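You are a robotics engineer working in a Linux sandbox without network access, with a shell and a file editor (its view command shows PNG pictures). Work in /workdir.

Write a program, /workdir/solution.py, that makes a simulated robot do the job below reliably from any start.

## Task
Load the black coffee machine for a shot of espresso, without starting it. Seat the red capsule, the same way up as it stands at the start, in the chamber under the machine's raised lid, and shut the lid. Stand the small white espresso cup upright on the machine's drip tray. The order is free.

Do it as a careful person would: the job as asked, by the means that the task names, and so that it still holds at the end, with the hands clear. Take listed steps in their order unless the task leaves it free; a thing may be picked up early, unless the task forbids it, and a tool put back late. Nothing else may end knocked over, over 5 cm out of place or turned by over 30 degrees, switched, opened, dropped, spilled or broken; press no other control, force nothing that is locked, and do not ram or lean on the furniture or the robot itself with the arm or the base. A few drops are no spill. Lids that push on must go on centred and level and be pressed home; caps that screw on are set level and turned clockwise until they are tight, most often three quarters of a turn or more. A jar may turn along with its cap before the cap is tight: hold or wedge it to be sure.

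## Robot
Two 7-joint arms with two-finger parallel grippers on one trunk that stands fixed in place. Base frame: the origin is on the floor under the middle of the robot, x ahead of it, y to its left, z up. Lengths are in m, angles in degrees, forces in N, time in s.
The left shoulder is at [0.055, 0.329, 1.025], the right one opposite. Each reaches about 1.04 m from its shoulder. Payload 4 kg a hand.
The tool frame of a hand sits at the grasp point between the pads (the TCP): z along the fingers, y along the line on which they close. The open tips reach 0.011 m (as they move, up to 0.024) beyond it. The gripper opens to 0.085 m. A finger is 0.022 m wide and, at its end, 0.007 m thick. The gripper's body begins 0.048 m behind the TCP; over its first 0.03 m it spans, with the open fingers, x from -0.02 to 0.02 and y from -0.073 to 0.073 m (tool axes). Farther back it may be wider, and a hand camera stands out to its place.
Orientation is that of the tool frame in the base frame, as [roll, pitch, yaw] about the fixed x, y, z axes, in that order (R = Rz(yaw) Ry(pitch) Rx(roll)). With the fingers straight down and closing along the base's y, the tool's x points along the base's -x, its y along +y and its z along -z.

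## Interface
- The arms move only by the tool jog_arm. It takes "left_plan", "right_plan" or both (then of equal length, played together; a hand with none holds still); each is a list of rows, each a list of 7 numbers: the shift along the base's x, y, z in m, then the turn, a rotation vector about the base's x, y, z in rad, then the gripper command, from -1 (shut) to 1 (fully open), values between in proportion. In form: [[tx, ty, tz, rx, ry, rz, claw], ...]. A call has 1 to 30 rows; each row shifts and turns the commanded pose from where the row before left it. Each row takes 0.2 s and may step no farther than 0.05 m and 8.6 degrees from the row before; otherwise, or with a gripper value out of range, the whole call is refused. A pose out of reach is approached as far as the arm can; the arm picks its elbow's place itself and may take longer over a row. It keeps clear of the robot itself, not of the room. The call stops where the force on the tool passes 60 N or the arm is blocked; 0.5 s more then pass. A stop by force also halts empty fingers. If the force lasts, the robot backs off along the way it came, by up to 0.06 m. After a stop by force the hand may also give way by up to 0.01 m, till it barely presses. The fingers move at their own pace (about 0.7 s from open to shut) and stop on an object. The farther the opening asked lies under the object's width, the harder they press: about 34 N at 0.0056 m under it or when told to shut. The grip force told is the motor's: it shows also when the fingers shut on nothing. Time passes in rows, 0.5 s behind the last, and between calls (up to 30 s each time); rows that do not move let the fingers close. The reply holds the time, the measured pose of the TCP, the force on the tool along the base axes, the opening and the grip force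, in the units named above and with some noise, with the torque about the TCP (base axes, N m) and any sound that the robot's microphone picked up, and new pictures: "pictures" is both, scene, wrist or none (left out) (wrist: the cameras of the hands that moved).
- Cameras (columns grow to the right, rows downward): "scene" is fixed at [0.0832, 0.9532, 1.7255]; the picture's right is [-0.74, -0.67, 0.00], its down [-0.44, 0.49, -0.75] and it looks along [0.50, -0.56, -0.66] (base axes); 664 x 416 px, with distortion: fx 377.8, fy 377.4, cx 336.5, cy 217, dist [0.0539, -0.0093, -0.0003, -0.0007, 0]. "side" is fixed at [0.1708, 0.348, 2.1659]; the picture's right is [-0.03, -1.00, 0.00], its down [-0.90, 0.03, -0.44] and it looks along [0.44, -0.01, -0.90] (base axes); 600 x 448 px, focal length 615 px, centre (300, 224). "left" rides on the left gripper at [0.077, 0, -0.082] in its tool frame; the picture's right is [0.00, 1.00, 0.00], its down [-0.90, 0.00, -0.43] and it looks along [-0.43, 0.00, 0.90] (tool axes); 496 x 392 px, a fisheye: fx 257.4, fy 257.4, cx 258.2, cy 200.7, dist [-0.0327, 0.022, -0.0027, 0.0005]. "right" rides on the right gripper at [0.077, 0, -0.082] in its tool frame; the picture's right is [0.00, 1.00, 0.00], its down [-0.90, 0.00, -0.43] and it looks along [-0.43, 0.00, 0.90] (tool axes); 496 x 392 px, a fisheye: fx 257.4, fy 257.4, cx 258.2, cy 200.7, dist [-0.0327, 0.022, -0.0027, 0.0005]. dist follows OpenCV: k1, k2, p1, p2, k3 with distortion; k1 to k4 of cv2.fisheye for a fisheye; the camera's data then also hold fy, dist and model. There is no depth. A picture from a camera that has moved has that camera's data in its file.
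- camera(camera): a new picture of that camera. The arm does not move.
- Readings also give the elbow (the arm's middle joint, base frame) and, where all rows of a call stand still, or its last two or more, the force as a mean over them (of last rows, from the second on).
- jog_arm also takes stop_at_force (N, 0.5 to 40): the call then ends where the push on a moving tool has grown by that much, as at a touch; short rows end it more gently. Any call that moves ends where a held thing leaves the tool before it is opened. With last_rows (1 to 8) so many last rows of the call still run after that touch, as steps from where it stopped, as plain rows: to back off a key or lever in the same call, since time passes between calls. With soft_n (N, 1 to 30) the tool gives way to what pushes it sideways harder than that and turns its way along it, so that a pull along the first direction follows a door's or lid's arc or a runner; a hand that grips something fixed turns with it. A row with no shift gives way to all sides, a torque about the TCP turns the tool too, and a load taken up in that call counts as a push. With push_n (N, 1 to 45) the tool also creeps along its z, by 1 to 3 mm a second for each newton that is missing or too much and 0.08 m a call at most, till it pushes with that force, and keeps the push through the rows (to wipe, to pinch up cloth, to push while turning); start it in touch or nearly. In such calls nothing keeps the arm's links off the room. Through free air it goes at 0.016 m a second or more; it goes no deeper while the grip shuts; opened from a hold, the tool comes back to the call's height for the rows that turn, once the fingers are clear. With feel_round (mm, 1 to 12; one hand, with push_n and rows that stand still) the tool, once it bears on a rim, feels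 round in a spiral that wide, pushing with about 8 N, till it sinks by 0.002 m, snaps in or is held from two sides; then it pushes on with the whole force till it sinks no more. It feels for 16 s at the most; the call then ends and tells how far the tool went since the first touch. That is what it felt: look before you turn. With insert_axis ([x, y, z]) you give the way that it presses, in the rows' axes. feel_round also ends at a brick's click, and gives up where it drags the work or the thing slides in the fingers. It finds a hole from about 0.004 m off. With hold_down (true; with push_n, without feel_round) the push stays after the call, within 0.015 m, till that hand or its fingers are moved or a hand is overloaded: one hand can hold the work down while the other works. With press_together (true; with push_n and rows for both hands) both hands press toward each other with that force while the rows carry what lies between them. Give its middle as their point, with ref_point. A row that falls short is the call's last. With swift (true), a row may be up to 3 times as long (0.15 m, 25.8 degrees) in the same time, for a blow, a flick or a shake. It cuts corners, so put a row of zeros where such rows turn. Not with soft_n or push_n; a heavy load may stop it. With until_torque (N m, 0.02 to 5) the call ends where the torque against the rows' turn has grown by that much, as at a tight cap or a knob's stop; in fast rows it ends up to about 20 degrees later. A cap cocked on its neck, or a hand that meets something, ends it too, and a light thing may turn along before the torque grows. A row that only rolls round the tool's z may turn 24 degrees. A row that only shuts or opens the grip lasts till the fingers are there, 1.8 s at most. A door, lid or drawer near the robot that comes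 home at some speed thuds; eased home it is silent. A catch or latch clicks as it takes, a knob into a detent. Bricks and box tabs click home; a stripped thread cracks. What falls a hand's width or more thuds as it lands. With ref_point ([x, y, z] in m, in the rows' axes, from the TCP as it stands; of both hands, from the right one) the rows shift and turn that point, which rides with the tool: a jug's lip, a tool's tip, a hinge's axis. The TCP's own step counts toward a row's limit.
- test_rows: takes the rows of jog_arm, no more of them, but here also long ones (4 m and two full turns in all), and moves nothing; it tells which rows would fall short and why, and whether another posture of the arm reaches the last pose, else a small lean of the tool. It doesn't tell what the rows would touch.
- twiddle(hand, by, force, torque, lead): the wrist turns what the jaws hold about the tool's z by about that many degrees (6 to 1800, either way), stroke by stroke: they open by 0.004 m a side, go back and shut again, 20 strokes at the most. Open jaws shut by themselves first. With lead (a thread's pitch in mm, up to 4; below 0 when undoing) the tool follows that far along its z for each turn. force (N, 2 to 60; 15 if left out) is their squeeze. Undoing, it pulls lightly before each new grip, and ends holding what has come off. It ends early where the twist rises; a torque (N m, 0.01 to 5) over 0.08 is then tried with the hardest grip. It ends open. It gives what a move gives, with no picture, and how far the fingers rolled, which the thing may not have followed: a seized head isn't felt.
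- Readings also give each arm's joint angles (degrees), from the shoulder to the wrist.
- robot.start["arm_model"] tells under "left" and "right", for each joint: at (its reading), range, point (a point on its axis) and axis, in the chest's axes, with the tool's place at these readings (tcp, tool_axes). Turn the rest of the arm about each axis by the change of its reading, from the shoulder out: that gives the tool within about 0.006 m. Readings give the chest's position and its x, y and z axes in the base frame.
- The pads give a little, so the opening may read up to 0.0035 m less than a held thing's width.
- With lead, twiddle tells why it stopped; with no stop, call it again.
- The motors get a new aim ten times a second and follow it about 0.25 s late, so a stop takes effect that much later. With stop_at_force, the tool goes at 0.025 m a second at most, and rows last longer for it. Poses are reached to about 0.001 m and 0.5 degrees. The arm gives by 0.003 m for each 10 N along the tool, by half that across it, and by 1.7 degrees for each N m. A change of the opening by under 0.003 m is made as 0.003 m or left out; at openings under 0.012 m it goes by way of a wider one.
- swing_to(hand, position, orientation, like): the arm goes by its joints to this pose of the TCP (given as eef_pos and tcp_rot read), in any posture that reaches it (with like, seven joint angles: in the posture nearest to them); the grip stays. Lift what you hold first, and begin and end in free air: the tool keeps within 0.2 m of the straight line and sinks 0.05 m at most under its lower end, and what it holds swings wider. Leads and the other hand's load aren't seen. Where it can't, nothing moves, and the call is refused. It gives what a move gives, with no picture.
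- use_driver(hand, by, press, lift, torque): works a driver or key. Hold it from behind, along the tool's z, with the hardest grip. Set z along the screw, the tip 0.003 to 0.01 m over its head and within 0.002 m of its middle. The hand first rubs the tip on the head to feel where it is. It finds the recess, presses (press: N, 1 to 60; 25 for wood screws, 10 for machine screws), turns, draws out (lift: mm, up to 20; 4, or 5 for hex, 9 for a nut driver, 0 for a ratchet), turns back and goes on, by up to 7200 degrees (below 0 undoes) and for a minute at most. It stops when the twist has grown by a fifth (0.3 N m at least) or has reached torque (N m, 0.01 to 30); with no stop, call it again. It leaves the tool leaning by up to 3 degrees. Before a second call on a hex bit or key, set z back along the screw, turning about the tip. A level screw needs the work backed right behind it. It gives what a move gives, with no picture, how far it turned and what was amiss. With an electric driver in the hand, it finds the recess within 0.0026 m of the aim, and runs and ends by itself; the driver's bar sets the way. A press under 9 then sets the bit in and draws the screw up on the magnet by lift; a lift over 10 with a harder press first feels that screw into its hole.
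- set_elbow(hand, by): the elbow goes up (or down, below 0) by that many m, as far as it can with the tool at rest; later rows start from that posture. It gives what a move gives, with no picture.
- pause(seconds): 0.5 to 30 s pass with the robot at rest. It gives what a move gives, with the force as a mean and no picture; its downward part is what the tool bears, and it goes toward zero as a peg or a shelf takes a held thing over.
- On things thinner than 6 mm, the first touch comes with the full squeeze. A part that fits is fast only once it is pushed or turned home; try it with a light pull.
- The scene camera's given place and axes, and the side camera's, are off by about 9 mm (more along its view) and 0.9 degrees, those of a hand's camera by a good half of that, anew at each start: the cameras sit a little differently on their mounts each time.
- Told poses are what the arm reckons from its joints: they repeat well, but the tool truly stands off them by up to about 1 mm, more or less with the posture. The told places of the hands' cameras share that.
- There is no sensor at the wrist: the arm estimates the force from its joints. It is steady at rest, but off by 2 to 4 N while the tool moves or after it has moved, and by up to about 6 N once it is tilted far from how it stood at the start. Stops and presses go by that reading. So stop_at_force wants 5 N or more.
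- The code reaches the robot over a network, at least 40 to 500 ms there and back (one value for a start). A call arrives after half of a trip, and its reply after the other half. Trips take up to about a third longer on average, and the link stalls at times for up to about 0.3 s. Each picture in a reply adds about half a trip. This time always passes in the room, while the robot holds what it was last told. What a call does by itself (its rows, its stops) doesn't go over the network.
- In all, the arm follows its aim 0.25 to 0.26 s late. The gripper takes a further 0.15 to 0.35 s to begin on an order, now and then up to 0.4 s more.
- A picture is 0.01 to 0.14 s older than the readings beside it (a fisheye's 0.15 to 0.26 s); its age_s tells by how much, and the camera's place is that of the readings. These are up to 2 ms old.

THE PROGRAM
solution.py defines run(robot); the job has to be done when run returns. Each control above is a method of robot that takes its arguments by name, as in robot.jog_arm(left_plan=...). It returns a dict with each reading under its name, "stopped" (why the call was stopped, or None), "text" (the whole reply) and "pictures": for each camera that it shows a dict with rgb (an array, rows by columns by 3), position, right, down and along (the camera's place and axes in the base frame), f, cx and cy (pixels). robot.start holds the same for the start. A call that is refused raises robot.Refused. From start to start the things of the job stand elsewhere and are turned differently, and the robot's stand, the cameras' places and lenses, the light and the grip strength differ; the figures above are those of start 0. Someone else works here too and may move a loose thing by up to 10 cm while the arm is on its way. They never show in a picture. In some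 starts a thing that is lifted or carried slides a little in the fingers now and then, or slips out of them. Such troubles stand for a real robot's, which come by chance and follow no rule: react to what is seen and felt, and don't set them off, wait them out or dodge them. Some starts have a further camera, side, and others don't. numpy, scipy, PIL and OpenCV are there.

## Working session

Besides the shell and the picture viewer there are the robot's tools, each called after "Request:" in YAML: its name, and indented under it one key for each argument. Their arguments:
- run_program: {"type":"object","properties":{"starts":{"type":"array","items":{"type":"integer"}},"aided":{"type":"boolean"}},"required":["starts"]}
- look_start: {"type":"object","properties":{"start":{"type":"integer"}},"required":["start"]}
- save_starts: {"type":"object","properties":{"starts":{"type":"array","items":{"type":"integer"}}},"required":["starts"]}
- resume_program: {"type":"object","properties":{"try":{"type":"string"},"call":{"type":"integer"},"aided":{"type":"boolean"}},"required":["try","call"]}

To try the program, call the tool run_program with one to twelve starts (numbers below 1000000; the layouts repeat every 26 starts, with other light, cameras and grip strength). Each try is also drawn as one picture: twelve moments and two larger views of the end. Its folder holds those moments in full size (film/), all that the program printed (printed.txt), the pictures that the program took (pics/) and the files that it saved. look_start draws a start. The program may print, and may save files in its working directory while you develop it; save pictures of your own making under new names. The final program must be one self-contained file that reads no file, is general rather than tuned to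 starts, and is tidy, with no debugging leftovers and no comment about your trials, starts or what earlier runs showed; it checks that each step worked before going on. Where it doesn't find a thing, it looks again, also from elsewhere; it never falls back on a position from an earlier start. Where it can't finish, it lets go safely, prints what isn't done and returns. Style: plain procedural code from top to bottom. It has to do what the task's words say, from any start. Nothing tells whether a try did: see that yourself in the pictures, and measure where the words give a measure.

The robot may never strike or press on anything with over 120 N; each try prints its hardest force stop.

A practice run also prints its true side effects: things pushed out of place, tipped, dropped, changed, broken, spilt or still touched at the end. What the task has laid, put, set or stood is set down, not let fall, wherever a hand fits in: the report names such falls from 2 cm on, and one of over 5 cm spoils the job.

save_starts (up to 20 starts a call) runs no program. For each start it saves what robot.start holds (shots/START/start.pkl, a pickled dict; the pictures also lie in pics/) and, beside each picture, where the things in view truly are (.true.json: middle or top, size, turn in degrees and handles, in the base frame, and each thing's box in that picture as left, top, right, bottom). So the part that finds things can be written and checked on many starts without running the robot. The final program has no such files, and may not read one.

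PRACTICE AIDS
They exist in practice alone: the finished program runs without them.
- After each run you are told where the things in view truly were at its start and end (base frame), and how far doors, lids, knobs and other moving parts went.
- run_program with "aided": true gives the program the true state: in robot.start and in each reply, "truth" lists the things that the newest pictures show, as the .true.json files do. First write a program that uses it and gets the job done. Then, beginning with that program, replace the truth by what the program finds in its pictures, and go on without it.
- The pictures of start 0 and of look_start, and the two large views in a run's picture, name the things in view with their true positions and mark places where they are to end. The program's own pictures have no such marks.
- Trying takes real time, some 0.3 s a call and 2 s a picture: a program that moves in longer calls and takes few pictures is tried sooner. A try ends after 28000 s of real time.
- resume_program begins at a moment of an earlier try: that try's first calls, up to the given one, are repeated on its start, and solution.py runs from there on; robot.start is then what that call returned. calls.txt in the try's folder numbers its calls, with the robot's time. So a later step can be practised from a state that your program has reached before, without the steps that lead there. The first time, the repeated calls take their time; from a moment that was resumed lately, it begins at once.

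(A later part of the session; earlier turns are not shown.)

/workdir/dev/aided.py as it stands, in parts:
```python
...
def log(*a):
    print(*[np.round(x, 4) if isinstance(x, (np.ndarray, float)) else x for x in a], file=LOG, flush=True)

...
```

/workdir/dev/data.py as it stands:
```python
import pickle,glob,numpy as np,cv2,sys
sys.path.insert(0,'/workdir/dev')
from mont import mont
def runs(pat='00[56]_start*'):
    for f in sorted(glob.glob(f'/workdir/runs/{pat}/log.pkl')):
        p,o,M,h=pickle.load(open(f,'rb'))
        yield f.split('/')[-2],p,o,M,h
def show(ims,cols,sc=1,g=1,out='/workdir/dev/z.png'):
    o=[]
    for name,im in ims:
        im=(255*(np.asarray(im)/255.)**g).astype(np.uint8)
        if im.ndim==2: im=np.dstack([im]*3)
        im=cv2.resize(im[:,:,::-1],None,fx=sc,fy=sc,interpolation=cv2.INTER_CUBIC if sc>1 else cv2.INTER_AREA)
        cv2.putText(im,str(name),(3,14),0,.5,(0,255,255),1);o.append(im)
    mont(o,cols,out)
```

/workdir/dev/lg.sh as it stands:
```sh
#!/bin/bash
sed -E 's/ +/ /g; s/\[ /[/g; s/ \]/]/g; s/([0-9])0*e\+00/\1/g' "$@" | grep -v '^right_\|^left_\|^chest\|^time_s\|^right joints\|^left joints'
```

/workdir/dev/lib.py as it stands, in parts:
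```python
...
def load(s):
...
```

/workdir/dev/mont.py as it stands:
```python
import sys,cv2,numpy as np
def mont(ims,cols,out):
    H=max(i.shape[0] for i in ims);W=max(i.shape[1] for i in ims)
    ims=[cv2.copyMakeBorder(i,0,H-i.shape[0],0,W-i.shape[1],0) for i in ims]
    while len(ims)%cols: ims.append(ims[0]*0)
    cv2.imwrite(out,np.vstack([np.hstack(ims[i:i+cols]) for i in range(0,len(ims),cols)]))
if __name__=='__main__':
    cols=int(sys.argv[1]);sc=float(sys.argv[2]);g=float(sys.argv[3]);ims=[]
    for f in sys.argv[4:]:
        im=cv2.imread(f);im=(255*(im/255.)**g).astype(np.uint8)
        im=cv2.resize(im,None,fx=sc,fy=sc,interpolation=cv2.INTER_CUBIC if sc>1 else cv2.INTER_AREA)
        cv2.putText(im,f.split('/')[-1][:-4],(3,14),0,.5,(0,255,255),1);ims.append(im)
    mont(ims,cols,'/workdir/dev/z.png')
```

View /workdir/dev/z.png

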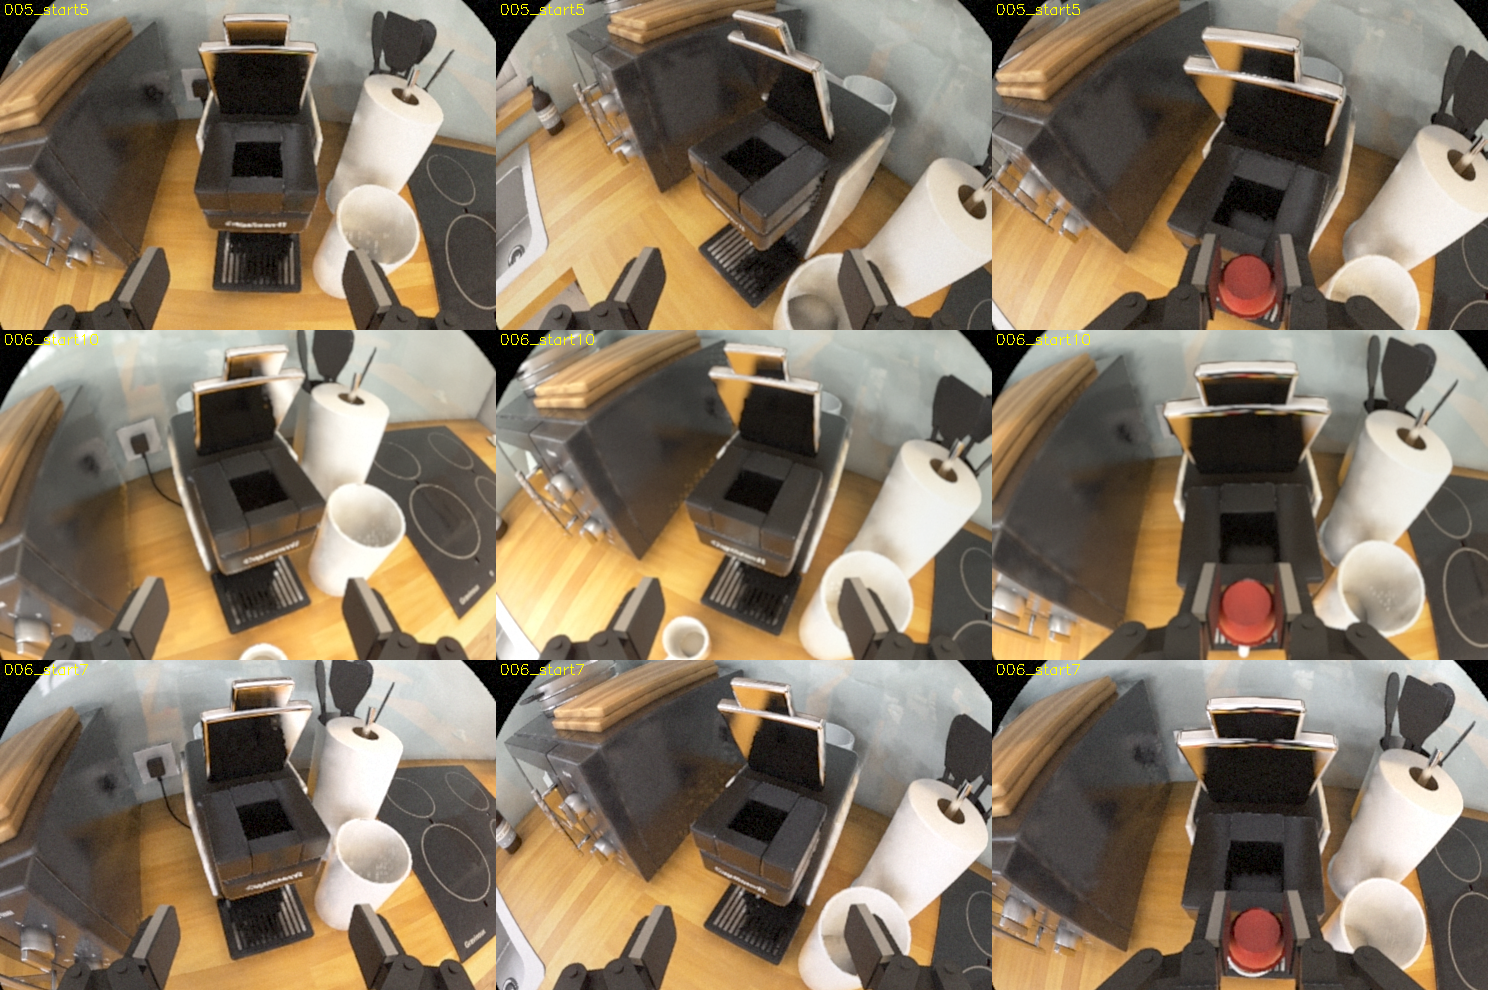

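View /workdir/dev/s0.png

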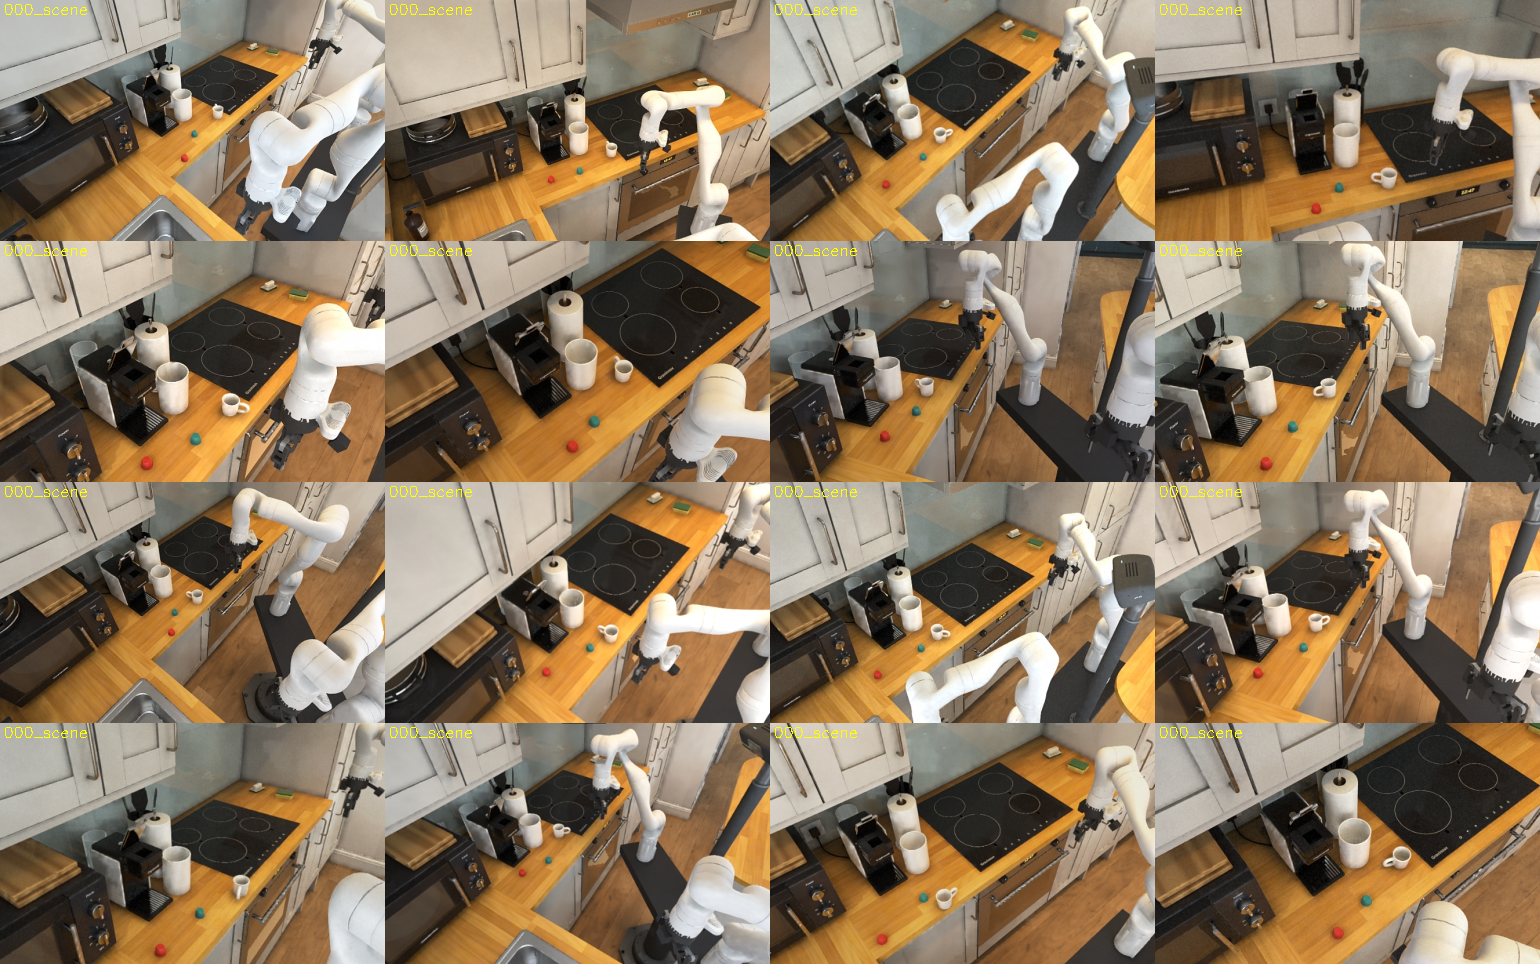

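```bash
cd /workdir; bash dev/lg.sh runs/006_start15/log.txt | sed -n '/lid_over/,$p' | cut -c1-200; bash dev/lg.sh runs/006_start15/log.txt | grep -E 'cup opt|test|^move' | head -12 | cut -c1-220;  for s in 1 7 8 10 12 24; do bash dev/lg.sh runs/006_start$s/log.txt | grep -B1 -E 'click' | cut -c1-130; done
```

```text
 look lid_over red [-0.0028 0.0028 1.11] 0 cup [-0.0127 -0.0007 0.936 -43.] 0 lid 62.0
move [-0.059 -0.0055 1.184 18.2609 66.] err [-0.0002 0.0013 -0.0004 0.1218 0.0002] None [-19, 28, -52, 89, 94, 59, -95] elb 1.4 [0.6, 0.9, 3.5] 0.0 105.2 []
move [-0.059 -0.0055 1.154 18.2609 66.] err [-0.001 -0. 0.0206 0.0805 0.5009] stopped in row 10 (right hand): the forc [-19, 29, -52, 91, 97, 60, -98] elb 1.39 [1.1, 0.8, 3.6] 0.0 108.2 []
press [0.0001 -0.0001 -0.0002 -0.033 -0.2009] [1.4, 0.6, 7.1] None None
press [-0.0001 -0.0001 -0.0004 -0.101 0.3] [1.7, 0.7, 9.4] None None
press [-0.0001 -0.0001 -0.0007 -0.1178 0.5994] [1.5, 0.6, 12.0] None None
press [-0.0002 -0.0001 -0.001 -0.1261 0.8992] [2.1, 0.5, 15.4] None None
press [-0.0003 -0.0001 -0.0012 -0.134 1.1991] [0.4, 0.2, 18.6] None None
press [-0.0006 -0.0003 -0.0014 -0.1487 1.4991] [0.0, 0.8, 21.6] None None
press [-0.0006 -0.0004 -0.0016 -0.1486 1.6991] [0.2, 0.7, 23.6] None None
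press [-0.0007 -0.0004 -0.0019 -0.1622 2.0994] [0.3, 0.5, 26.7] None None
press [-0.0009 -0.0002 -0.0024 -0.1817 2.4003] [0.4, 0.3, 29.6] None None
press [-0.0011 -0.0002 -0.0027 -0.1806 2.7002] [0.3, 0.3, 32.5] None None
press [-0.0011 -0.0004 -0.0028 -0.1979 3.1017] [1.0, 0.1, 35.9] None None
press [-0.0011 -0.0004 -0.003 -0.203 3.3022] [1.1, -0.1, 38.1] None None
 look lid red [-0.0028 0.0028 1.11] 0 cup [-0.0127 -0.0007 0.936 -43.] 0 lid 1.6
move [-0.076 -0.0251 1.2 18.2609 60.] err [0.0031 0.0022 -0.0232 0.5391 -2.1] None [-24, 27, -57, 87, 82, 59, -84] elb 1.4 [10.0, 0.0, 15.6] 0.0 131.5 []
 look lid_done red [-0.0028 0.0028 1.11] 0 cup [-0.0127 -0.0007 0.936 -43.] 0 lid 2.2
move [-0.17 0. 1.08 18.2609 75.] err [-0.0015 -0.0013 -0.0101 -0.5068 -1.5956] None [-1, 35, -46, 112, 111, 81, -131] elb 1.37 [0.3, 1.2, 1.2] 0.0 134.2 ['heard: click']
 look end red [-0.0028 0.0028 1.11] 0 cup [-0.0127 -0.0007 0.936 -43.] 0 lid -0.0
move [-0.25 0. 1.2 18.2609 60.] err [-0.0005 -0.0001 0. 0.0795 -0.0996] None [-4, 20, -59, 92, 79, 79, -97] elb 1.42 [1.5, -0.1, 1.0] 0.0 137.2 []
move [-0.32 -0.08 1.21 18.2609 45.] err [-0.0004 0.0003 0.0001 0.1562 0.001] None [80, 0, 39, 92, 43, 72, -75] elb 1.45 [0.7, -1.1, 1.2] 0.0852 10.7 []
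move [-0.1199 0.0036 1.19 -1.7391 60.] err [0.0007 -0.001 -0.0001 0.0855 0.0008] None [53, 32, 48, 72, 33, 56, -75] elb 1.38 [1.3, 0.4, 1.6] 0.0852 14.0 []
move [-0.0874 -0.0822 1.19 43.2609 60.] err [0.0001 0.0006 0.0003 -0.1609 -0.] None [-8, 4, -1, 103, -20, 12, 22] elb 1.44 [0.2, 1.5, 2.3] 0.0852 18.4 []
move [-0.2 -0.05 1.15 18.2609 60.] err [-0.0008 0.0004 0.0002 -0.0874 0.2002] None [49, 8, 22, 107, 68, 45, -97] elb 1.44 [1.1, 0.6, 1.8] 0.0852 22.7 []
cup opt 1.4057 -45 [-0.0997 -0.2646 0.975 16. 66.] True True
 test: right hand would fall short: row 3, 5 (row 3: joint 4 at its end (1 is at the shoulder); short by 0.008 m and 0.0 degrees; another posture of the arm reaches the last pose)
cup opt 8.5943 -35 [-0.0998 -0.2641 0.975 6. 66.] True True
move [-0.0998 -0.2641 1.025 6. 66.] err [0.0005 -0.0007 -0.0005 0.1174 -0.0998] None [26, 15, 30, 140, 132, 41, -164] elb 1.43 [1.7, 1.7, 2.3] 0.0852 27.4 []
move [-0.0998 -0.2641 0.975 6. 66.] err [-0.0003 -0.0002 0.0003 0.1088 -0.2] None [12, 24, 14, 143, 138, 52, -175] elb 1.41 [1.6, 0.6, 2.7] 0.0852 30.1 []
move [-0.0998 -0.2641 1.015 6. 66.] err [-0. -0.0004 -0.0006 0.1 -0.2] None [11, 16, 11, 140, 130, 46, -162] elb 1.43 [1.6, 0.8, -1.9] 0.0596 35.4 []
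move [-0.1239 0.0006 1.006 -12. 66.] err [0.0005 0.0008 -0.0007 -0.4086 0.1] None [9, 52, -39, 80, 93, 95, -126] elb 1.28 [1.8, 1.1, 0.9] 0.0592 44.9 []
move [-0.0139 0.0006 1.003 -12. 66.] err [0.0005 -0.0002 0.0004 0.1 0.] None [1, 55, -37, 71, 98, 86, -117] elb 1.26 [1.6, 1.2, -0.4] 0.0588 48.3 []
press [-0.0001 -0.0001 -0.0016 -0.0099 0.7997] [-2.1, -1.5, 14.6] None None
press [-0.0004 -0.0001 -0.0042 -0.0255 0.8994] [-2.9, -1.3, 15.0] click None
press [-0.0011 0. -0.0025 0.0322 2.5012] [1.9, -5.0, 35.2] None None
press [-0.0013 0. -0.0057 0.0385 2.6016] [2.2, -4.6, 36.1] click None
press [-0.0002 -0.0005 -0.0022 0.2911 1.6153] [-6.8, 0.2, 29.0] None None
press [-0.0006 -0.0006 -0.0052 0.3911 1.6153] [-7.0, 1.1, 28.2] click None
press [-0.0007 0.0001 -0.0018 -0.0676 1.3029] [-1.1, -4.3, 21.1] None None
press [-0.0006 0. -0.0044 -0.0676 1.3029] [0.8, -3.3, 21.6] click None
press [-0.001 0.0002 -0.0028 -0.1195 3.1098] [-6.2, 3.1, 28.8] None None
press [-0.0015 0.0003 -0.0058 -0.2144 3.2109] [-6.8, 2.3, 30.6] click None
press [-0.0006 -0.0002 -0.0022 0.5335 1.3019] [-6.3, -1.8, 25.2] None None
press [-0.0008 -0.0001 -0.0052 0.4263 1.3014] [-6.3, -2.5, 24.9] click None
```

```bash
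cd /workdir/dev; cat > v.py <<'E'
import cv2
import numpy as np
from scipy.ndimage import map_coordinates
from scipy.optimize import least_squares
from scipy.spatial.transform import Rotation

UP = np.array([0.0, 0.0, 1.0])
COUNTER = 0.92
TRAY_TOP = 0.936
HEAD_TOP = 1.138

def heading(az):
    return np.array([np.cos(np.radians(az)), np.sin(np.radians(az)), 0.0])
def wrap(a):
    return (a + 180) % 360 - 180
def lattice(*values):
    return np.stack(np.meshgrid(*values, indexing='ij'), -1).reshape(-1, len(values)).astype(float)
def frame(machine):
    return np.array([*machine[:2], 0.0]), Rotation.from_euler('z', machine[2], degrees=True).as_matrix()
def ramp(x, low, high):
    return np.clip((x - low) / (high - low), 0, 1)

def prepare(picture):
    r, g, b = cv2.GaussianBlur(picture['rgb'].astype(np.float32) / 255, (0, 0), 0.7).transpose(2, 0, 1)
    colour = (r - b) / (r + 0.05)
    wood = ramp(colour, 0.3, 0.45) * ramp((g - b) / (np.abs(r - b) + 0.02), 0.25, 0.4)
    level = np.percentile(r[wood > 0.5], 75) if (wood > 0.5).sum() > 500 else 0.8
    top = np.maximum(np.maximum(r, g), b) / level
    return dict(picture, level=level,
                wood=wood * ramp(top, 0.3, 0.5),
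                dark=ramp(top, 0.55, 0.35),
                white=ramp(b / level, 0.3, 0.5) * ramp(colour, 0.5, 0.3),
                red=(r - 2 * g + b) / (r + 0.15) * (r > g) * (r > b),
                teal=(g - r) / (g + 0.15),
                shade=np.log(top + 0.04))

def placed(view, machine, mount=np.zeros(6)):
    o, M = frame(machine)
    B = np.stack([view['right'], view['down'], view['along']], 1)
    return dict(view, eye=M.T @ (view['position'] + B @ mount[:3] - o), axes=M.T @ B @ Rotation.from_rotvec(mount[3:]).as_matrix())

def project(view, points):
    x, y, z = np.moveaxis((points - view['eye']) @ view['axes'], -1, 0)
    k = view.get('dist', np.zeros(5))
    if view.get('model') == 'fisheye':
        r = np.hypot(x, y) + 1e-12
        t = np.arctan2(r, z)
        scale = t / r * np.polyval([*k[::-1], 1], t * t)
    else:
        z = np.maximum(z, 1e-3)
        r2 = np.minimum((x * x + y * y) / (z * z), 1.5)
        scale = np.polyval([k[4], k[1], k[0], 1], r2) / z
    return np.stack([view['cx'] + view['f'] * scale * x, view['cy'] + view.get('fy', view['f']) * scale * y], -1)

def sample(image, pixels, outside=0.0):
    return map_coordinates(image, [pixels[..., 1], pixels[..., 0]], order=1, cval=outside)

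MACHINE_LOOK = [
    ('dark', lattice([-.053, -.035], [-.056, -.04], [TRAY_TOP])),
    ('dark', lattice([-.053, -.035], [.056, .04], [TRAY_TOP])),
    ('dark', lattice([-.025, .02], [-.035, .035], [HEAD_TOP])),
    ('dark', lattice([-.034], [-.035, 0, .035], [1.08, 1.12])),
    ('dark', lattice([.046], [-.035, .035], [.96, 1.0])),
    ('wood', lattice([-.075, -.09], [-.06, -.02, .02, .06], [COUNTER])),
    ('wood', lattice([-.055, -.025, .005, .035], [.082], [COUNTER])),
    ('wood', lattice([-.06, -.045, -.03], [-.08], [COUNTER])),
]
def machine_match(views, spots, yaw):
    M = frame([0, 0, yaw])[1]
    score = 1.0
    for kind, points in MACHINE_LOOK:
        P = spots[:, None] + points @ M.T
        score = score * (0.05 + 0.95 * np.mean([sample(v[kind], project(v, P)).mean(1) for v in views], 0))
    return score

def search_machine(views, guess, spans, steps):
    views = [placed(v, np.zeros(3)) for v in views]
    xs, ys, yaws = [g + np.arange(-span, span + step / 2, step) for g, span, step in zip(guess, spans, steps)]
    spots = lattice(xs, ys, [0])
    score = np.array([machine_match(views, spots, yaw) for yaw in yaws])
    i, j = np.unravel_index(score.argmax(), score.shape)
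    near = (np.linalg.norm(spots - spots[j], axis=1) < 0.05) & (score > 0.8 * score.max())
    w = score * near
    return np.array([*(w.sum(0) @ spots[:, :2]), w.sum(1) @ yaws]) / w.sum(), score.max(), score[:,np.linalg.norm(spots - spots[j], axis=1) > 0.08].max(initial=0)
E
cat > t1.py <<'E'
from v import *
import lib,time
np.set_printoptions(suppress=True,precision=3)
for s in range(40):
    d,T,R,o=lib.load(s)
    tr=np.array([*o[:2],np.degrees(np.arctan2(R[1,0],R[0,0]))])
    t=time.time();out=[]
    for n in ('scene','side'):
        if n not in d['pictures']: continue
        v=prepare(d['pictures'][n])
        m,sc,s2=search_machine([v],[.72,0,0],[.42,.9,80],[.012,.012,10])
        m,sc2,_=search_machine([v],m,[.024,.024,16],[.004,.004,2])
        out+=[n,np.round((m-tr)*[1000,1000,1]).astype(int),'%.2f %.2f %.2f'%(sc,s2,sc2)]
    print(s,*out,'%.1f'%(time.time()-t))
E
python3 t1.py; python3 -c "
import lib;d=lib.load(0)[0];print({k:v for k,v in d['pictures']['left'].items() if k!='rgb'});print(d.keys())"
```

```text
0 scene [ 11 -42   0] 0.64 0.34 0.77 side [-9  7  2] 1.00 0.43 1.00 1.1
1 scene [-14  -3  -1] 0.92 0.50 0.96 side [-5 -7 -1] 0.91 0.65 0.98 1.0
2 scene [19 -4  2] 0.92 0.52 0.97 side [0 6 1] 0.90 0.37 0.99 1.1
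3 scene [ 56 -49   0] 0.93 0.54 0.98 side [ 9 -2 -1] 1.00 0.60 1.00 1.1
4 scene [-42  27  -1] 0.78 0.38 0.86 side [-5 -2 -1] 0.83 0.53 1.00 1.1
5 scene [-6  2 -1] 0.97 0.69 0.99 side [5 2 3] 0.92 0.33 0.99 1.1
6 scene [17 10  1] 0.78 0.30 0.91 side [12  4 -1] 0.97 0.56 1.00 1.2
7 scene [36 -2  4] 0.41 0.38 0.54 side [ 7 -6  2] 1.00 0.41 1.00 1.0
8 scene [ -7 -13   0] 0.72 0.30 0.82 side [14  5  1] 0.99 0.34 1.00 1.0
9 scene [ 11 -29   0] 0.85 0.74 0.99 side [-12 -12   1] 0.52 0.33 0.63 1.0
10 scene [-152 -390  -16] 0.58 0.30 0.68 side [19 10  1] 0.76 0.41 0.88 1.0
11 scene [-30  -2  -2] 0.58 0.56 0.81 side [ 15 -11  -1] 0.87 0.42 1.00 0.9
12 scene [-27  13   2] 0.67 0.35 0.78 side [ 1 -6  7] 0.91 0.53 0.97 1.1
13 scene [-18   6  -1] 0.53 0.28 0.89 side [-10   8  -1] 0.92 0.54 1.00 1.0
14 scene [-397 -143  -15] 0.67 0.64 0.67 side [ 1 -6 -1] 0.86 0.67 1.00 0.9
15 scene [ 9  8 -2] 0.88 0.66 0.94 side [ 6 -4  3] 1.00 0.33 1.00 0.9
16 scene [-9 -2  0] 0.73 0.39 0.88 side [12  4  2] 0.97 0.49 0.99 1.0
17 scene [-4 26 -2] 0.91 0.62 0.97 side [-2  1  3] 0.89 0.41 1.00 1.0
18 scene [-16  13  -2] 0.54 0.51 0.78 side [-5  2  1] 0.80 0.40 1.00 1.0
19 scene [-14  12  -2] 0.73 0.37 0.87 side [ 6 14  0] 0.73 0.49 0.97 1.1
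20 scene [13  6 -1] 0.76 0.49 0.82 side [ 8 -9 -1] 0.98 0.25 1.00 1.1
21 scene [-32   1   2] 0.99 0.85 1.00 side [28 -2  1] 0.95 0.37 0.99 1.1
22 scene [ -2 -20  -1] 0.97 0.54 1.00 side [ 45 244  60] 0.30 0.29 0.35 1.1
23 scene [  8 -16   0] 0.87 0.66 0.96 side [-7 16 -1] 1.00 0.33 1.00 1.0
24 scene [-10  -3   0] 0.71 0.47 0.85 side [ 8 -7 -1] 0.97 0.34 1.00 1.1
25 scene [ 23 249  -1] 0.97 0.73 0.99 side [-16   4  -1] 0.76 0.45 0.98 1.1
26 scene [10  3  1] 1.00 0.45 1.00 side [ 40 239  76] 0.29 0.25 0.34 1.0
27 scene [ 1 33 -3] 0.86 0.37 0.87 side [-393 -172  -13] 0.50 0.47 0.63 1.0
28 scene [ 4  2 -1] 0.78 0.49 0.88 side [-1 -1  3] 0.99 0.36 1.00 1.1
29 scene [ 13 -20   1] 0.71 0.27 0.81 side [ 3 11 -4] 0.37 0.15 0.40 1.0
30 scene [-180 -355  -16] 0.54 0.54 0.65 side [-17   9  -3] 0.83 0.58 1.00 1.1
31 scene [30 -4  0] 0.88 0.72 0.94 side [-7 -7  1] 0.83 0.38 0.99 1.1
32 scene [27  7  1] 0.88 0.51 0.97 side [ 21 262  15] 0.25 0.18 0.27 1.1
33 scene [-3  0 -3] 0.65 0.61 0.82 side [-11   8   4] 0.85 0.47 1.00 1.2
34 scene [18 20  2] 0.61 0.33 0.79 side [-14  -2   1] 0.94 0.39 1.00 1.0
35 scene [7 9 2] 0.97 0.68 1.00 side [14  8 -1] 0.65 0.36 0.91 1.1
36 scene [ 41 288   6] 0.76 0.64 0.83 side [ 3 -4  3] 0.72 0.13 0.87 1.0
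37 scene [ -8 -20   0] 0.64 0.50 0.82 side [ 3 -1 -1] 0.87 0.37 1.00 1.1
38 scene [18 11  2] 0.77 0.52 0.85 side [ 30 237  76] 0.39 0.35 0.46 1.1
39 scene [10 29 -1] 0.67 0.25 0.93 side [6 4 3] 0.88 0.35 0.99 1.1
{'position': array([0.0874, 0.6562, 1.211 ]), 'right': array([-2.4e-03,  1.0e+00, -1.0e-04]), 'down': array([0.9025, 0.0022, 0.4306]), 'along': array([ 4.306e-01,  9.000e-04, -9.025e-01]), 'f': 257.4, 'cx': 258.2, 'cy': 200.7, 'fy': 257.4, 'dist': array([-0.0327,  0.022 , -0.0027,  0.0005]), 'model': 'fisheye', 'age_s': 0.222}
dict_keys(['stopped', 'text', 'time_s', 'left_eef_pos', 'left_tcp_rot', 'left_ft_force', 'left_torque', 'left_finger_gap', 'left_finger_force', 'left_joint angles', 'left_elbow', 'right_eef_pos', 'right_tcp_rot', 'right_ft_force', 'right_torque', 'right_finger_gap', 'right_finger_force', 'right_joint angles', 'right_elbow', 'chest position', 'chest axes', 'pictures', 'arm_model'])
```

```bash
cd /workdir/dev; python3 - <<'E'
import re
s=open('v.py').read()
a=s.index('MACHINE_LOOK');
s=s[:a]+'''MACHINE_LOOK = [
    ('dark', 0.05, lattice([-.053, -.035], [-.056, -.04], [TRAY_TOP])),
    ('dark', 0.05, lattice([-.053, -.035], [.056, .04], [TRAY_TOP])),
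    ('dark', 0.05, lattice([-.025, .02], [-.035, .035], [HEAD_TOP])),
    ('dark', 0.05, lattice([-.034], [-.035, 0, .035], [1.08, 1.12])),
    ('dark', 0.05, lattice([.046], [-.035, .035], [.96, 1.0])),
    ('wood', 0.05, lattice([-.075, -.09], [-.06, -.02, .02, .06], [COUNTER])),
    ('wood', 0.05, lattice([-.055, -.02, .015, .05], [.082], [COUNTER])),
    ('wood', 0.05, lattice([-.06, -.045, -.03], [-.08], [COUNTER])),
    ('grey', 0.2, lattice([.08, .16], [.061], [.98, 1.04, 1.1])),
    ('grey', 0.2, lattice([-.021], [-.134], [.96, 1.0, 1.04])),
]
def machine_match(views, spots, yaw):
    M = frame([0, 0, yaw])[1]
    score = 1.0
    for kind, floor, points in MACHINE_LOOK:
        P = spots[:, None] + points @ M.T
        score = score * (floor + (1 - floor) * np.mean([sample(v[kind], project(v, P)).mean(1) for v in views], 0))
    return score
'''+s[s.index('\ndef search_machine'):]
s=s.replace("                red=(r","                grey=ramp(b / level, 0.15, 0.35) * ramp(colour, 0.6, 0.4),\n                red=(r")
open('v.py','w').write(s)
E
python3 t1.py | awk '{printf "%s%s", $0, (NR%2?" || ":"\n")}' | sed -E 's/ +/ /g'
```

```text
0 scene [ 10 -41 2] 0.57 0.06 0.69 side [-10 8 4] 0.52 0.05 0.71 1.2 || 1 scene [-14 -1 0] 0.66 0.04 0.89 side [-5 -7 0] 0.62 0.03 0.93 1.1
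2 scene [18 -4 2] 0.82 0.05 0.90 side [-1 7 3] 0.25 0.06 0.55 1.1 || 3 scene [ 56 -48 1] 0.85 0.02 0.91 side [5 3 2] 0.27 0.05 0.56 1.1
4 scene [-41 27 -1] 0.72 0.08 0.79 side [-3 -1 0] 0.25 0.04 0.40 1.3 || 5 scene [-5 3 -1] 0.90 0.05 0.99 side [6 2 4] 0.43 0.02 0.50 1.3
6 scene [16 11 2] 0.70 0.02 0.85 side [18 2 -6] 0.32 0.04 0.43 1.3 || 7 scene [38 -4 1] 0.33 0.05 0.48 side [ 6 -6 3] 0.29 0.06 0.60 1.4
8 scene [ -7 -12 2] 0.63 0.07 0.69 side [14 6 2] 0.72 0.04 0.86 1.3 || 9 scene [ 10 -29 1] 0.79 0.03 0.91 side [ -5 -14 -3] 0.33 0.09 0.35 1.3
10 scene [ 1 -15 -2] 0.25 0.07 0.34 side [20 12 4] 0.26 0.06 0.50 1.2 || 11 scene [-29 -1 -1] 0.41 0.06 0.61 side [13 -8 1] 0.59 0.03 0.98 1.2
12 scene [-27 12 2] 0.61 0.06 0.76 side [ 2 -6 4] 0.25 0.04 0.40 1.3 || 13 scene [-17 8 0] 0.40 0.02 0.65 side [-9 12 1] 0.27 0.06 1.00 1.2
14 scene [-16 3 -2] 0.62 0.07 0.70 side [3 0 3] 0.39 0.04 0.53 1.1 || 15 scene [ 8 10 -1] 0.70 0.04 0.86 side [4 0 5] 0.45 0.04 0.58 1.1
16 scene [-9 -2 0] 0.64 0.06 0.80 side [19 1 -5] 0.30 0.04 0.44 1.2 || 17 scene [-5 27 -1] 0.85 0.05 0.89 side [2 2 4] 0.47 0.07 0.68 1.2
18 scene [-16 13 -1] 0.45 0.07 0.66 side [-5 5 3] 0.47 0.04 0.60 1.2 || 19 scene [-14 12 -2] 0.59 0.04 0.71 side [ 8 19 3] 0.33 0.05 0.53 1.2
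20 scene [13 7 0] 0.68 0.07 0.76 side [ 9 -7 2] 0.57 0.04 0.84 1.2 || 21 scene [-33 0 0] 0.99 0.04 1.00 side [28 -1 3] 0.64 0.06 0.76 1.3
22 scene [ -3 -19 0] 0.87 0.05 0.89 side [ 2 -9 -5] 0.23 0.12 0.23 1.2 || 23 scene [ 7 -16 0] 0.79 0.05 0.84 side [-8 19 3] 0.69 0.04 0.86 1.2
24 scene [-10 -3 1] 0.63 0.05 0.77 side [ 8 -4 4] 0.65 0.06 0.85 1.3 || 25 scene [ 1 -1 0] 0.67 0.05 0.86 side [-11 3 -1] 0.14 0.04 0.26 1.2
26 scene [9 1 2] 0.90 0.05 1.00 side [13 -5 -3] 0.16 0.08 0.20 1.1 || 27 scene [ 1 34 -1] 0.79 0.07 0.84 side [ -3 -21 -41] 0.08 0.04 0.15 1.1
28 scene [ 5 2 -1] 0.70 0.06 0.83 side [3 0 3] 0.58 0.04 0.60 1.2 || 29 scene [ 13 -20 0] 0.62 0.05 0.73 side [ 7 14 -1] 0.42 0.02 0.42 1.2
30 scene [-22 11 -1] 0.37 0.04 0.75 side [-18 15 3] 0.22 0.05 0.46 1.2 || 31 scene [30 -3 1] 0.75 0.15 0.92 side [-3 -7 4] 0.46 0.03 0.56 1.2
32 scene [27 8 2] 0.59 0.03 0.87 side [ 14 265 34] 0.06 0.05 0.06 1.2 || 33 scene [-2 -1 -2] 0.62 0.06 0.71 side [-16 8 5] 0.40 0.04 0.64 1.2
34 scene [18 19 0] 0.41 0.01 0.65 side [-15 2 4] 0.38 0.03 0.58 1.2 || 35 scene [7 8 1] 0.89 0.04 0.91 side [11 13 4] 0.15 0.03 0.35 1.1
36 scene [26 23 -3] 0.41 0.05 0.72 side [ 3 -3 4] 0.55 0.06 0.71 1.1 || 37 scene [ -8 -20 1] 0.47 0.05 0.62 side [2 1 1] 0.43 0.03 0.99 1.1
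38 scene [17 12 2] 0.64 0.05 0.75 side [-3 -6 -5] 0.16 0.14 0.28 1.2 || 39 scene [10 30 0] 0.52 0.03 0.86 side [5 6 3] 0.42 0.03 0.54 1.2
```

```bash
cd /workdir/dev; sed -i "/lattice(\[-.021\], \[-.134\]/d; s/('grey', 0.2, lattice(\[.08, .16\]/('grey', 0.1, lattice([.08, .16]/" v.py; sed -i "s/for n in ('scene','side')/for n in ('scene',)/" t1.py; python3 t1.py | sed -E 's/ +/ /g; s/scene //; s/ [0-9.]+$//' | paste - - - -
```

```text
0 [ 11 -41 2] 0.57 0.07 0.70	1 [-15 -2 0] 0.64 0.11 0.89	2 [18 -4 2] 0.82 0.08 0.89	3 [ 56 -48 1] 0.84 0.09 0.90
4 [-41 27 -1] 0.71 0.07 0.78	5 [-5 3 -1] 0.89 0.17 0.99	6 [16 11 2] 0.69 0.05 0.84	7 [38 -4 1] 0.33 0.11 0.48
8 [ -7 -12 2] 0.62 0.09 0.68	9 [ 10 -28 1] 0.78 0.10 0.90	10 [ 1 -15 -2] 0.24 0.10 0.34	11 [-29 -1 -1] 0.40 0.12 0.60
12 [-27 12 2] 0.60 0.05 0.76	13 [-17 8 0] 0.39 0.06 0.62	14 [-15 3 -2] 0.61 0.14 0.69	15 [ 8 9 -1] 0.70 0.11 0.84
16 [-9 -2 0] 0.63 0.10 0.78	17 [-5 27 -1] 0.84 0.09 0.89	18 [-16 13 -1] 0.45 0.08 0.65	19 [-14 12 -2] 0.58 0.07 0.69
20 [13 7 0] 0.66 0.08 0.75	21 [-33 0 0] 0.99 0.13 1.00	22 [ -3 -19 0] 0.86 0.13 0.88	23 [ 7 -16 -1] 0.79 0.09 0.83
24 [-10 -3 1] 0.62 0.07 0.76	25 [ 1 -1 0] 0.67 0.17 0.86	26 [9 1 2] 0.88 0.06 1.00	27 [ 1 34 -1] 0.79 0.16 0.84
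28 [ 5 2 -1] 0.70 0.10 0.82	29 [ 13 -20 1] 0.61 0.10 0.72	30 [-22 11 -1] 0.37 0.06 0.74	31 [30 -3 1] 0.74 0.21 0.92
32 [27 8 2] 0.56 0.12 0.88	33 [-2 -2 -1] 0.61 0.14 0.69	34 [18 19 -1] 0.39 0.03 0.64	35 [7 8 1] 0.89 0.11 0.90
36 [26 23 -3] 0.41 0.14 0.72	37 [ -8 -20 1] 0.45 0.07 0.60	38 [17 12 2] 0.64 0.13 0.74	39 [10 30 0] 0.51 0.05 0.85
```

```bash
cd /workdir/dev; sed -i "s/                shade=np.log(top + 0.04))/                bright=top, shade=np.log(top + 0.04))/" v.py; cat >> v.py <<'E'

def line(a, b, n):
    return np.linspace(a, b, n)

def normals(view, points, outward):
    """Picture normals of an outline given by its points, tangents along it and its outward side."""
    uv = project(view, points)
    t = project(view, points + 1e-3 * np.cross(UP, outward)) - uv
    n = np.stack([t[:, 1], -t[:, 0]], 1) / np.linalg.norm(t, axis=1)[:, None]
    return uv, n * np.sign(((project(view, points + 1e-3 * outward) - uv) * n).sum(1))[:, None]

def best_shift(image, uv, n, reach, cap):
    shifts = lattice(*[np.arange(-reach, reach + 1)] * 2)[:, None]
    rise = sample(image, uv + shifts + 2 * n, np.nan) - sample(image, uv + shifts - 2 * n, np.nan)
    return shifts[np.nan_to_num(np.clip(rise, -cap, cap)).mean(1).argmax(), 0]

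def edges(image, uv, n, reach):
    t = np.arange(-reach - 1, reach + 1.01, 0.25)
    profile = sum(sample(image, uv[:, None] + t[:, None] * n[:, None] + k * (n[:, ::-1] * [1, -1])[:, None], np.nan) for k in (-1, 0, 1)) / 3
    rise = np.nan_to_num(profile[:, 8:] - profile[:, :-8])
    peak = rise.max(1)
    w = np.maximum(rise - 0.7 * peak[:, None], 0) * (np.abs(np.arange(rise.shape[1]) - rise.argmax(1)[:, None]) < 7) + 1e-9
    inner = (rise.argmax(1) > 0) & (rise.argmax(1) < rise.shape[1] - 1)
    return uv + n * ((w @ t[4:-4]) / w.sum(1))[:, None], peak * inner

DIM = np.array([-.021, .021, .021, -.061, .064, .064, .934, 1.138])
def outlines(view, D=None):
    D = DIM if D is None else D
    u = np.linspace(-.014, .014, 8)
    mouth = [(lattice([D[0]], u, [D[7]]), [-1, 0, 0]), (lattice([D[1]], u, [D[7]]), [1, 0, 0]),
             (lattice(u, [D[2]], [D[7]]), [0, 1, 0]), (lattice(u, [-D[2]], [D[7]]), [0, -1, 0])]
    tray = [(lattice([D[3]], np.linspace(-.052, .052, 12), [COUNTER + .002]), [-1, 0, 0])]
    for side in (1, -1):
        near = side * view['eye'][1] > .064
        tray.append((lattice(np.linspace(-.05, .03, 10), [side * D[4 if near else 5]], [COUNTER + .002 if near else D[6]]), [0, side, 0]))
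    return [(np.vstack([p for p, _ in part]), np.vstack([np.tile(d, (len(p), 1)) for p, d in part])) for part in (mouth, tray)]

def measure(view, reach):
    out = []
    for k, (points, outward) in enumerate(outlines(view)):
        uv, n = normals(view, points, outward)
        start = uv + best_shift(view['shade'], uv, n, reach, 0.8)
        at, rise = edges(view['bright'], start, n, 3)
        if k == 0:
            good = (sample(view['shade'], at + 2.5 * n) - sample(view['shade'], at - 2.5 * n) > 0.25) & (rise > 0) & (sample(view['dark'], at + 3 * n) > 0.5)
        else:
            good = (sample(view['wood'], at + 3 * n) > 0.5) & (sample(view['dark'], at - 3 * n) > 0.5) & (rise > 0)
        out.append((points[good], at[good], n[good], good))
    return out

MOUNT_SPREAD = np.array([.004, .004, .005, .008, .008, .008])
def fit_machine(views, machine, mount, reaches=(16, 3)):
    x = np.r_[machine, mount]
    for reach in reaches:
        seen = [measure(placed(v, x[:3], x[3:]), reach) for v in views]
        def misses(x):
            out = []
            for v, parts in zip(views, seen):
                v = placed(v, x[:3], x[3:])
                out += [((project(v, P) - at) * n).sum(1) for P, at, n, _ in parts]
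            return np.concatenate(out)
        for scale in (3, 0.7):
            def cost(x):
                m = misses(x) / scale
                return np.r_[scale * np.sign(m) * np.sqrt(np.log1p(m * m)), 1.5 * x[3:] / MOUNT_SPREAD]
            x = least_squares(cost, x, x_scale=np.r_[.01, .01, 1, MOUNT_SPREAD], diff_step=None).x
    return x, misses(x), seen
E
cat > t2.py <<'E'
from v import *
from data import *
import time
np.set_printoptions(suppress=True,precision=1,linewidth=200)
rng=np.random.default_rng(0);ims=[];keep={}
for n,p,o,M,h in runs():
    tr=np.array([*o[:2],np.degrees(np.arctan2(M[1,0],M[0,0]))])
    V=[prepare(x['pic']) for x in p if x['tag'] in('survey','machine')]
    t=time.time()
    m,sc,_=search_machine(V[:1],tr+rng.uniform(-1,1,3)*[.05,.05,5],[.1,.1,15],[.008,.008,5])
    m,sc,_=search_machine(V[:1],m,[.016,.016,8],[.004,.004,2])
    x1,r1,_=fit_machine(V[:1],m,np.zeros(6))
    x,r,seen=fit_machine(V,x1[:3],x1[3:])
    keep[n]=x
    e=lambda m:np.r_[1000*M.T[:2,:2]@(m-tr)[:2],(m-tr)[2]]
    print(n,'%.2f'%sc,e(m),e(x1[:3]),e(x[:3]),x[3:6]*1000,np.degrees(x[6:]),[[len(q[0]) for q in s] for s in seen],'%.2f %.2f'%(np.median(abs(r)),np.mean(abs(r)<1)),'%.1f'%(time.time()-t))
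    if n in('005_start5','006_start10'):
      for v,s in zip(V,seen):
        im=cv2.resize((255*(v['rgb']/255.)**.6).astype(np.uint8),None,fx=2,fy=2,interpolation=cv2.INTER_CUBIC)
        w=placed(v,x[:3],x[3:])
        for P,at,_,_ in s:
            for a in at: cv2.circle(im,tuple(np.round(2*a+.5).astype(int)),1,(0,255,0),-1)
        for P,_ in outlines(w):
            for a in project(w,P): cv2.circle(im,tuple(np.round(2*a+.5).astype(int)),0,(255,0,0),-1)
        y0=0 if v is V[0] else 200
        ims.append((n,im[y0:y0+440,260:760]))
show(ims,3)
pickle.dump(keep,open('fits.pkl','wb'))
E
python3 t2.py
```

```text
005_start4 0.38 [-6.6  8.8  6.7] [1.1 8.  0.8] [0.7 0.6 0.3] [ 3.7 -7.1 -6.3] [-0.6  0.2  0.3] [[32, 26], [32, 32], [32, 24]] 0.25 0.97 0.2
005_start5 0.28 [9.  2.4 3. ] [ 5.6 -1.4 -0.2] [1.3 1.  0.1] [ 1.7 -2.   0.4] [-0.6 -0.3 -0.6] [[32, 32], [32, 32], [32, 21]] 0.20 0.97 0.1
006_start1 0.27 [ 7.3 13.6  2.1] [ 5.2  6.1 -0.5] [1.8 0.6 0.1] [ 5.2  1.  -2.8] [-0.2  0.8 -0.5] [[32, 32], [32, 32], [32, 22]] 0.20 0.99 0.1
006_start10 0.32 [-0.4  9.5  3.6] [3.6 3.5 0.3] [0.9 0.1 0. ] [ 1.3 -0.  -0.5] [-0.1  0.1  0.1] [[32, 30], [32, 32], [32, 27]] 0.29 0.97 0.2
006_start12 0.40 [7.2 1.4 6.1] [8.1 0.  0.5] [ 5.  -1.6  0.4] [ 1.5 -0.8  0.7] [-0.4 -0.2 -0.1] [[32, 32], [32, 32], [32, 26]] 0.23 1.00 0.1
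006_start15 0.26 [ 9.7 10.3  6. ] [8.7 5.3 0.4] [ 1.6 -3.2  0. ] [6.8 1.6 5.2] [-0.8 -0.1  0. ] [[31, 27], [32, 32], [32, 21]] 0.30 0.80 0.2
006_start24 0.38 [ 3.1 10.6  7.7] [4.5 7.  0.7] [1.1 0.6 0.1] [0.9 0.  0.8] [-0.4  0.4  0.5] [[32, 32], [32, 32], [32, 24]] 0.27 0.97 0.2
006_start3 0.39 [3.4 9.3 6.5] [7.9 5.4 0.6] [ 1.9 -0.6  0.2] [ 3.4  2.5 -1.8] [-0.2  0.3  0.1] [[32, 26], [32, 32], [32, 25]] 0.25 0.99 0.2
006_start7 0.46 [-0.5 -1.5  6.9] [ 6.2 -2.5  0.6] [ 1.9 -2.2  0.1] [-1.3 -1.1 -3.4] [-0.4 -0.3  0.3] [[32, 32], [32, 32], [32, 28]] 0.28 0.96 0.2
006_start8 0.39 [2.4 5.  6. ] [ 7.8  0.2 -0.1] [ 0.2 -0.4  0.1] [ 0.5  2.5 -4.2] [-0.2  0.  -0.4] [[32, 32], [30, 32], [32, 22]] 0.29 0.99 0.2
```

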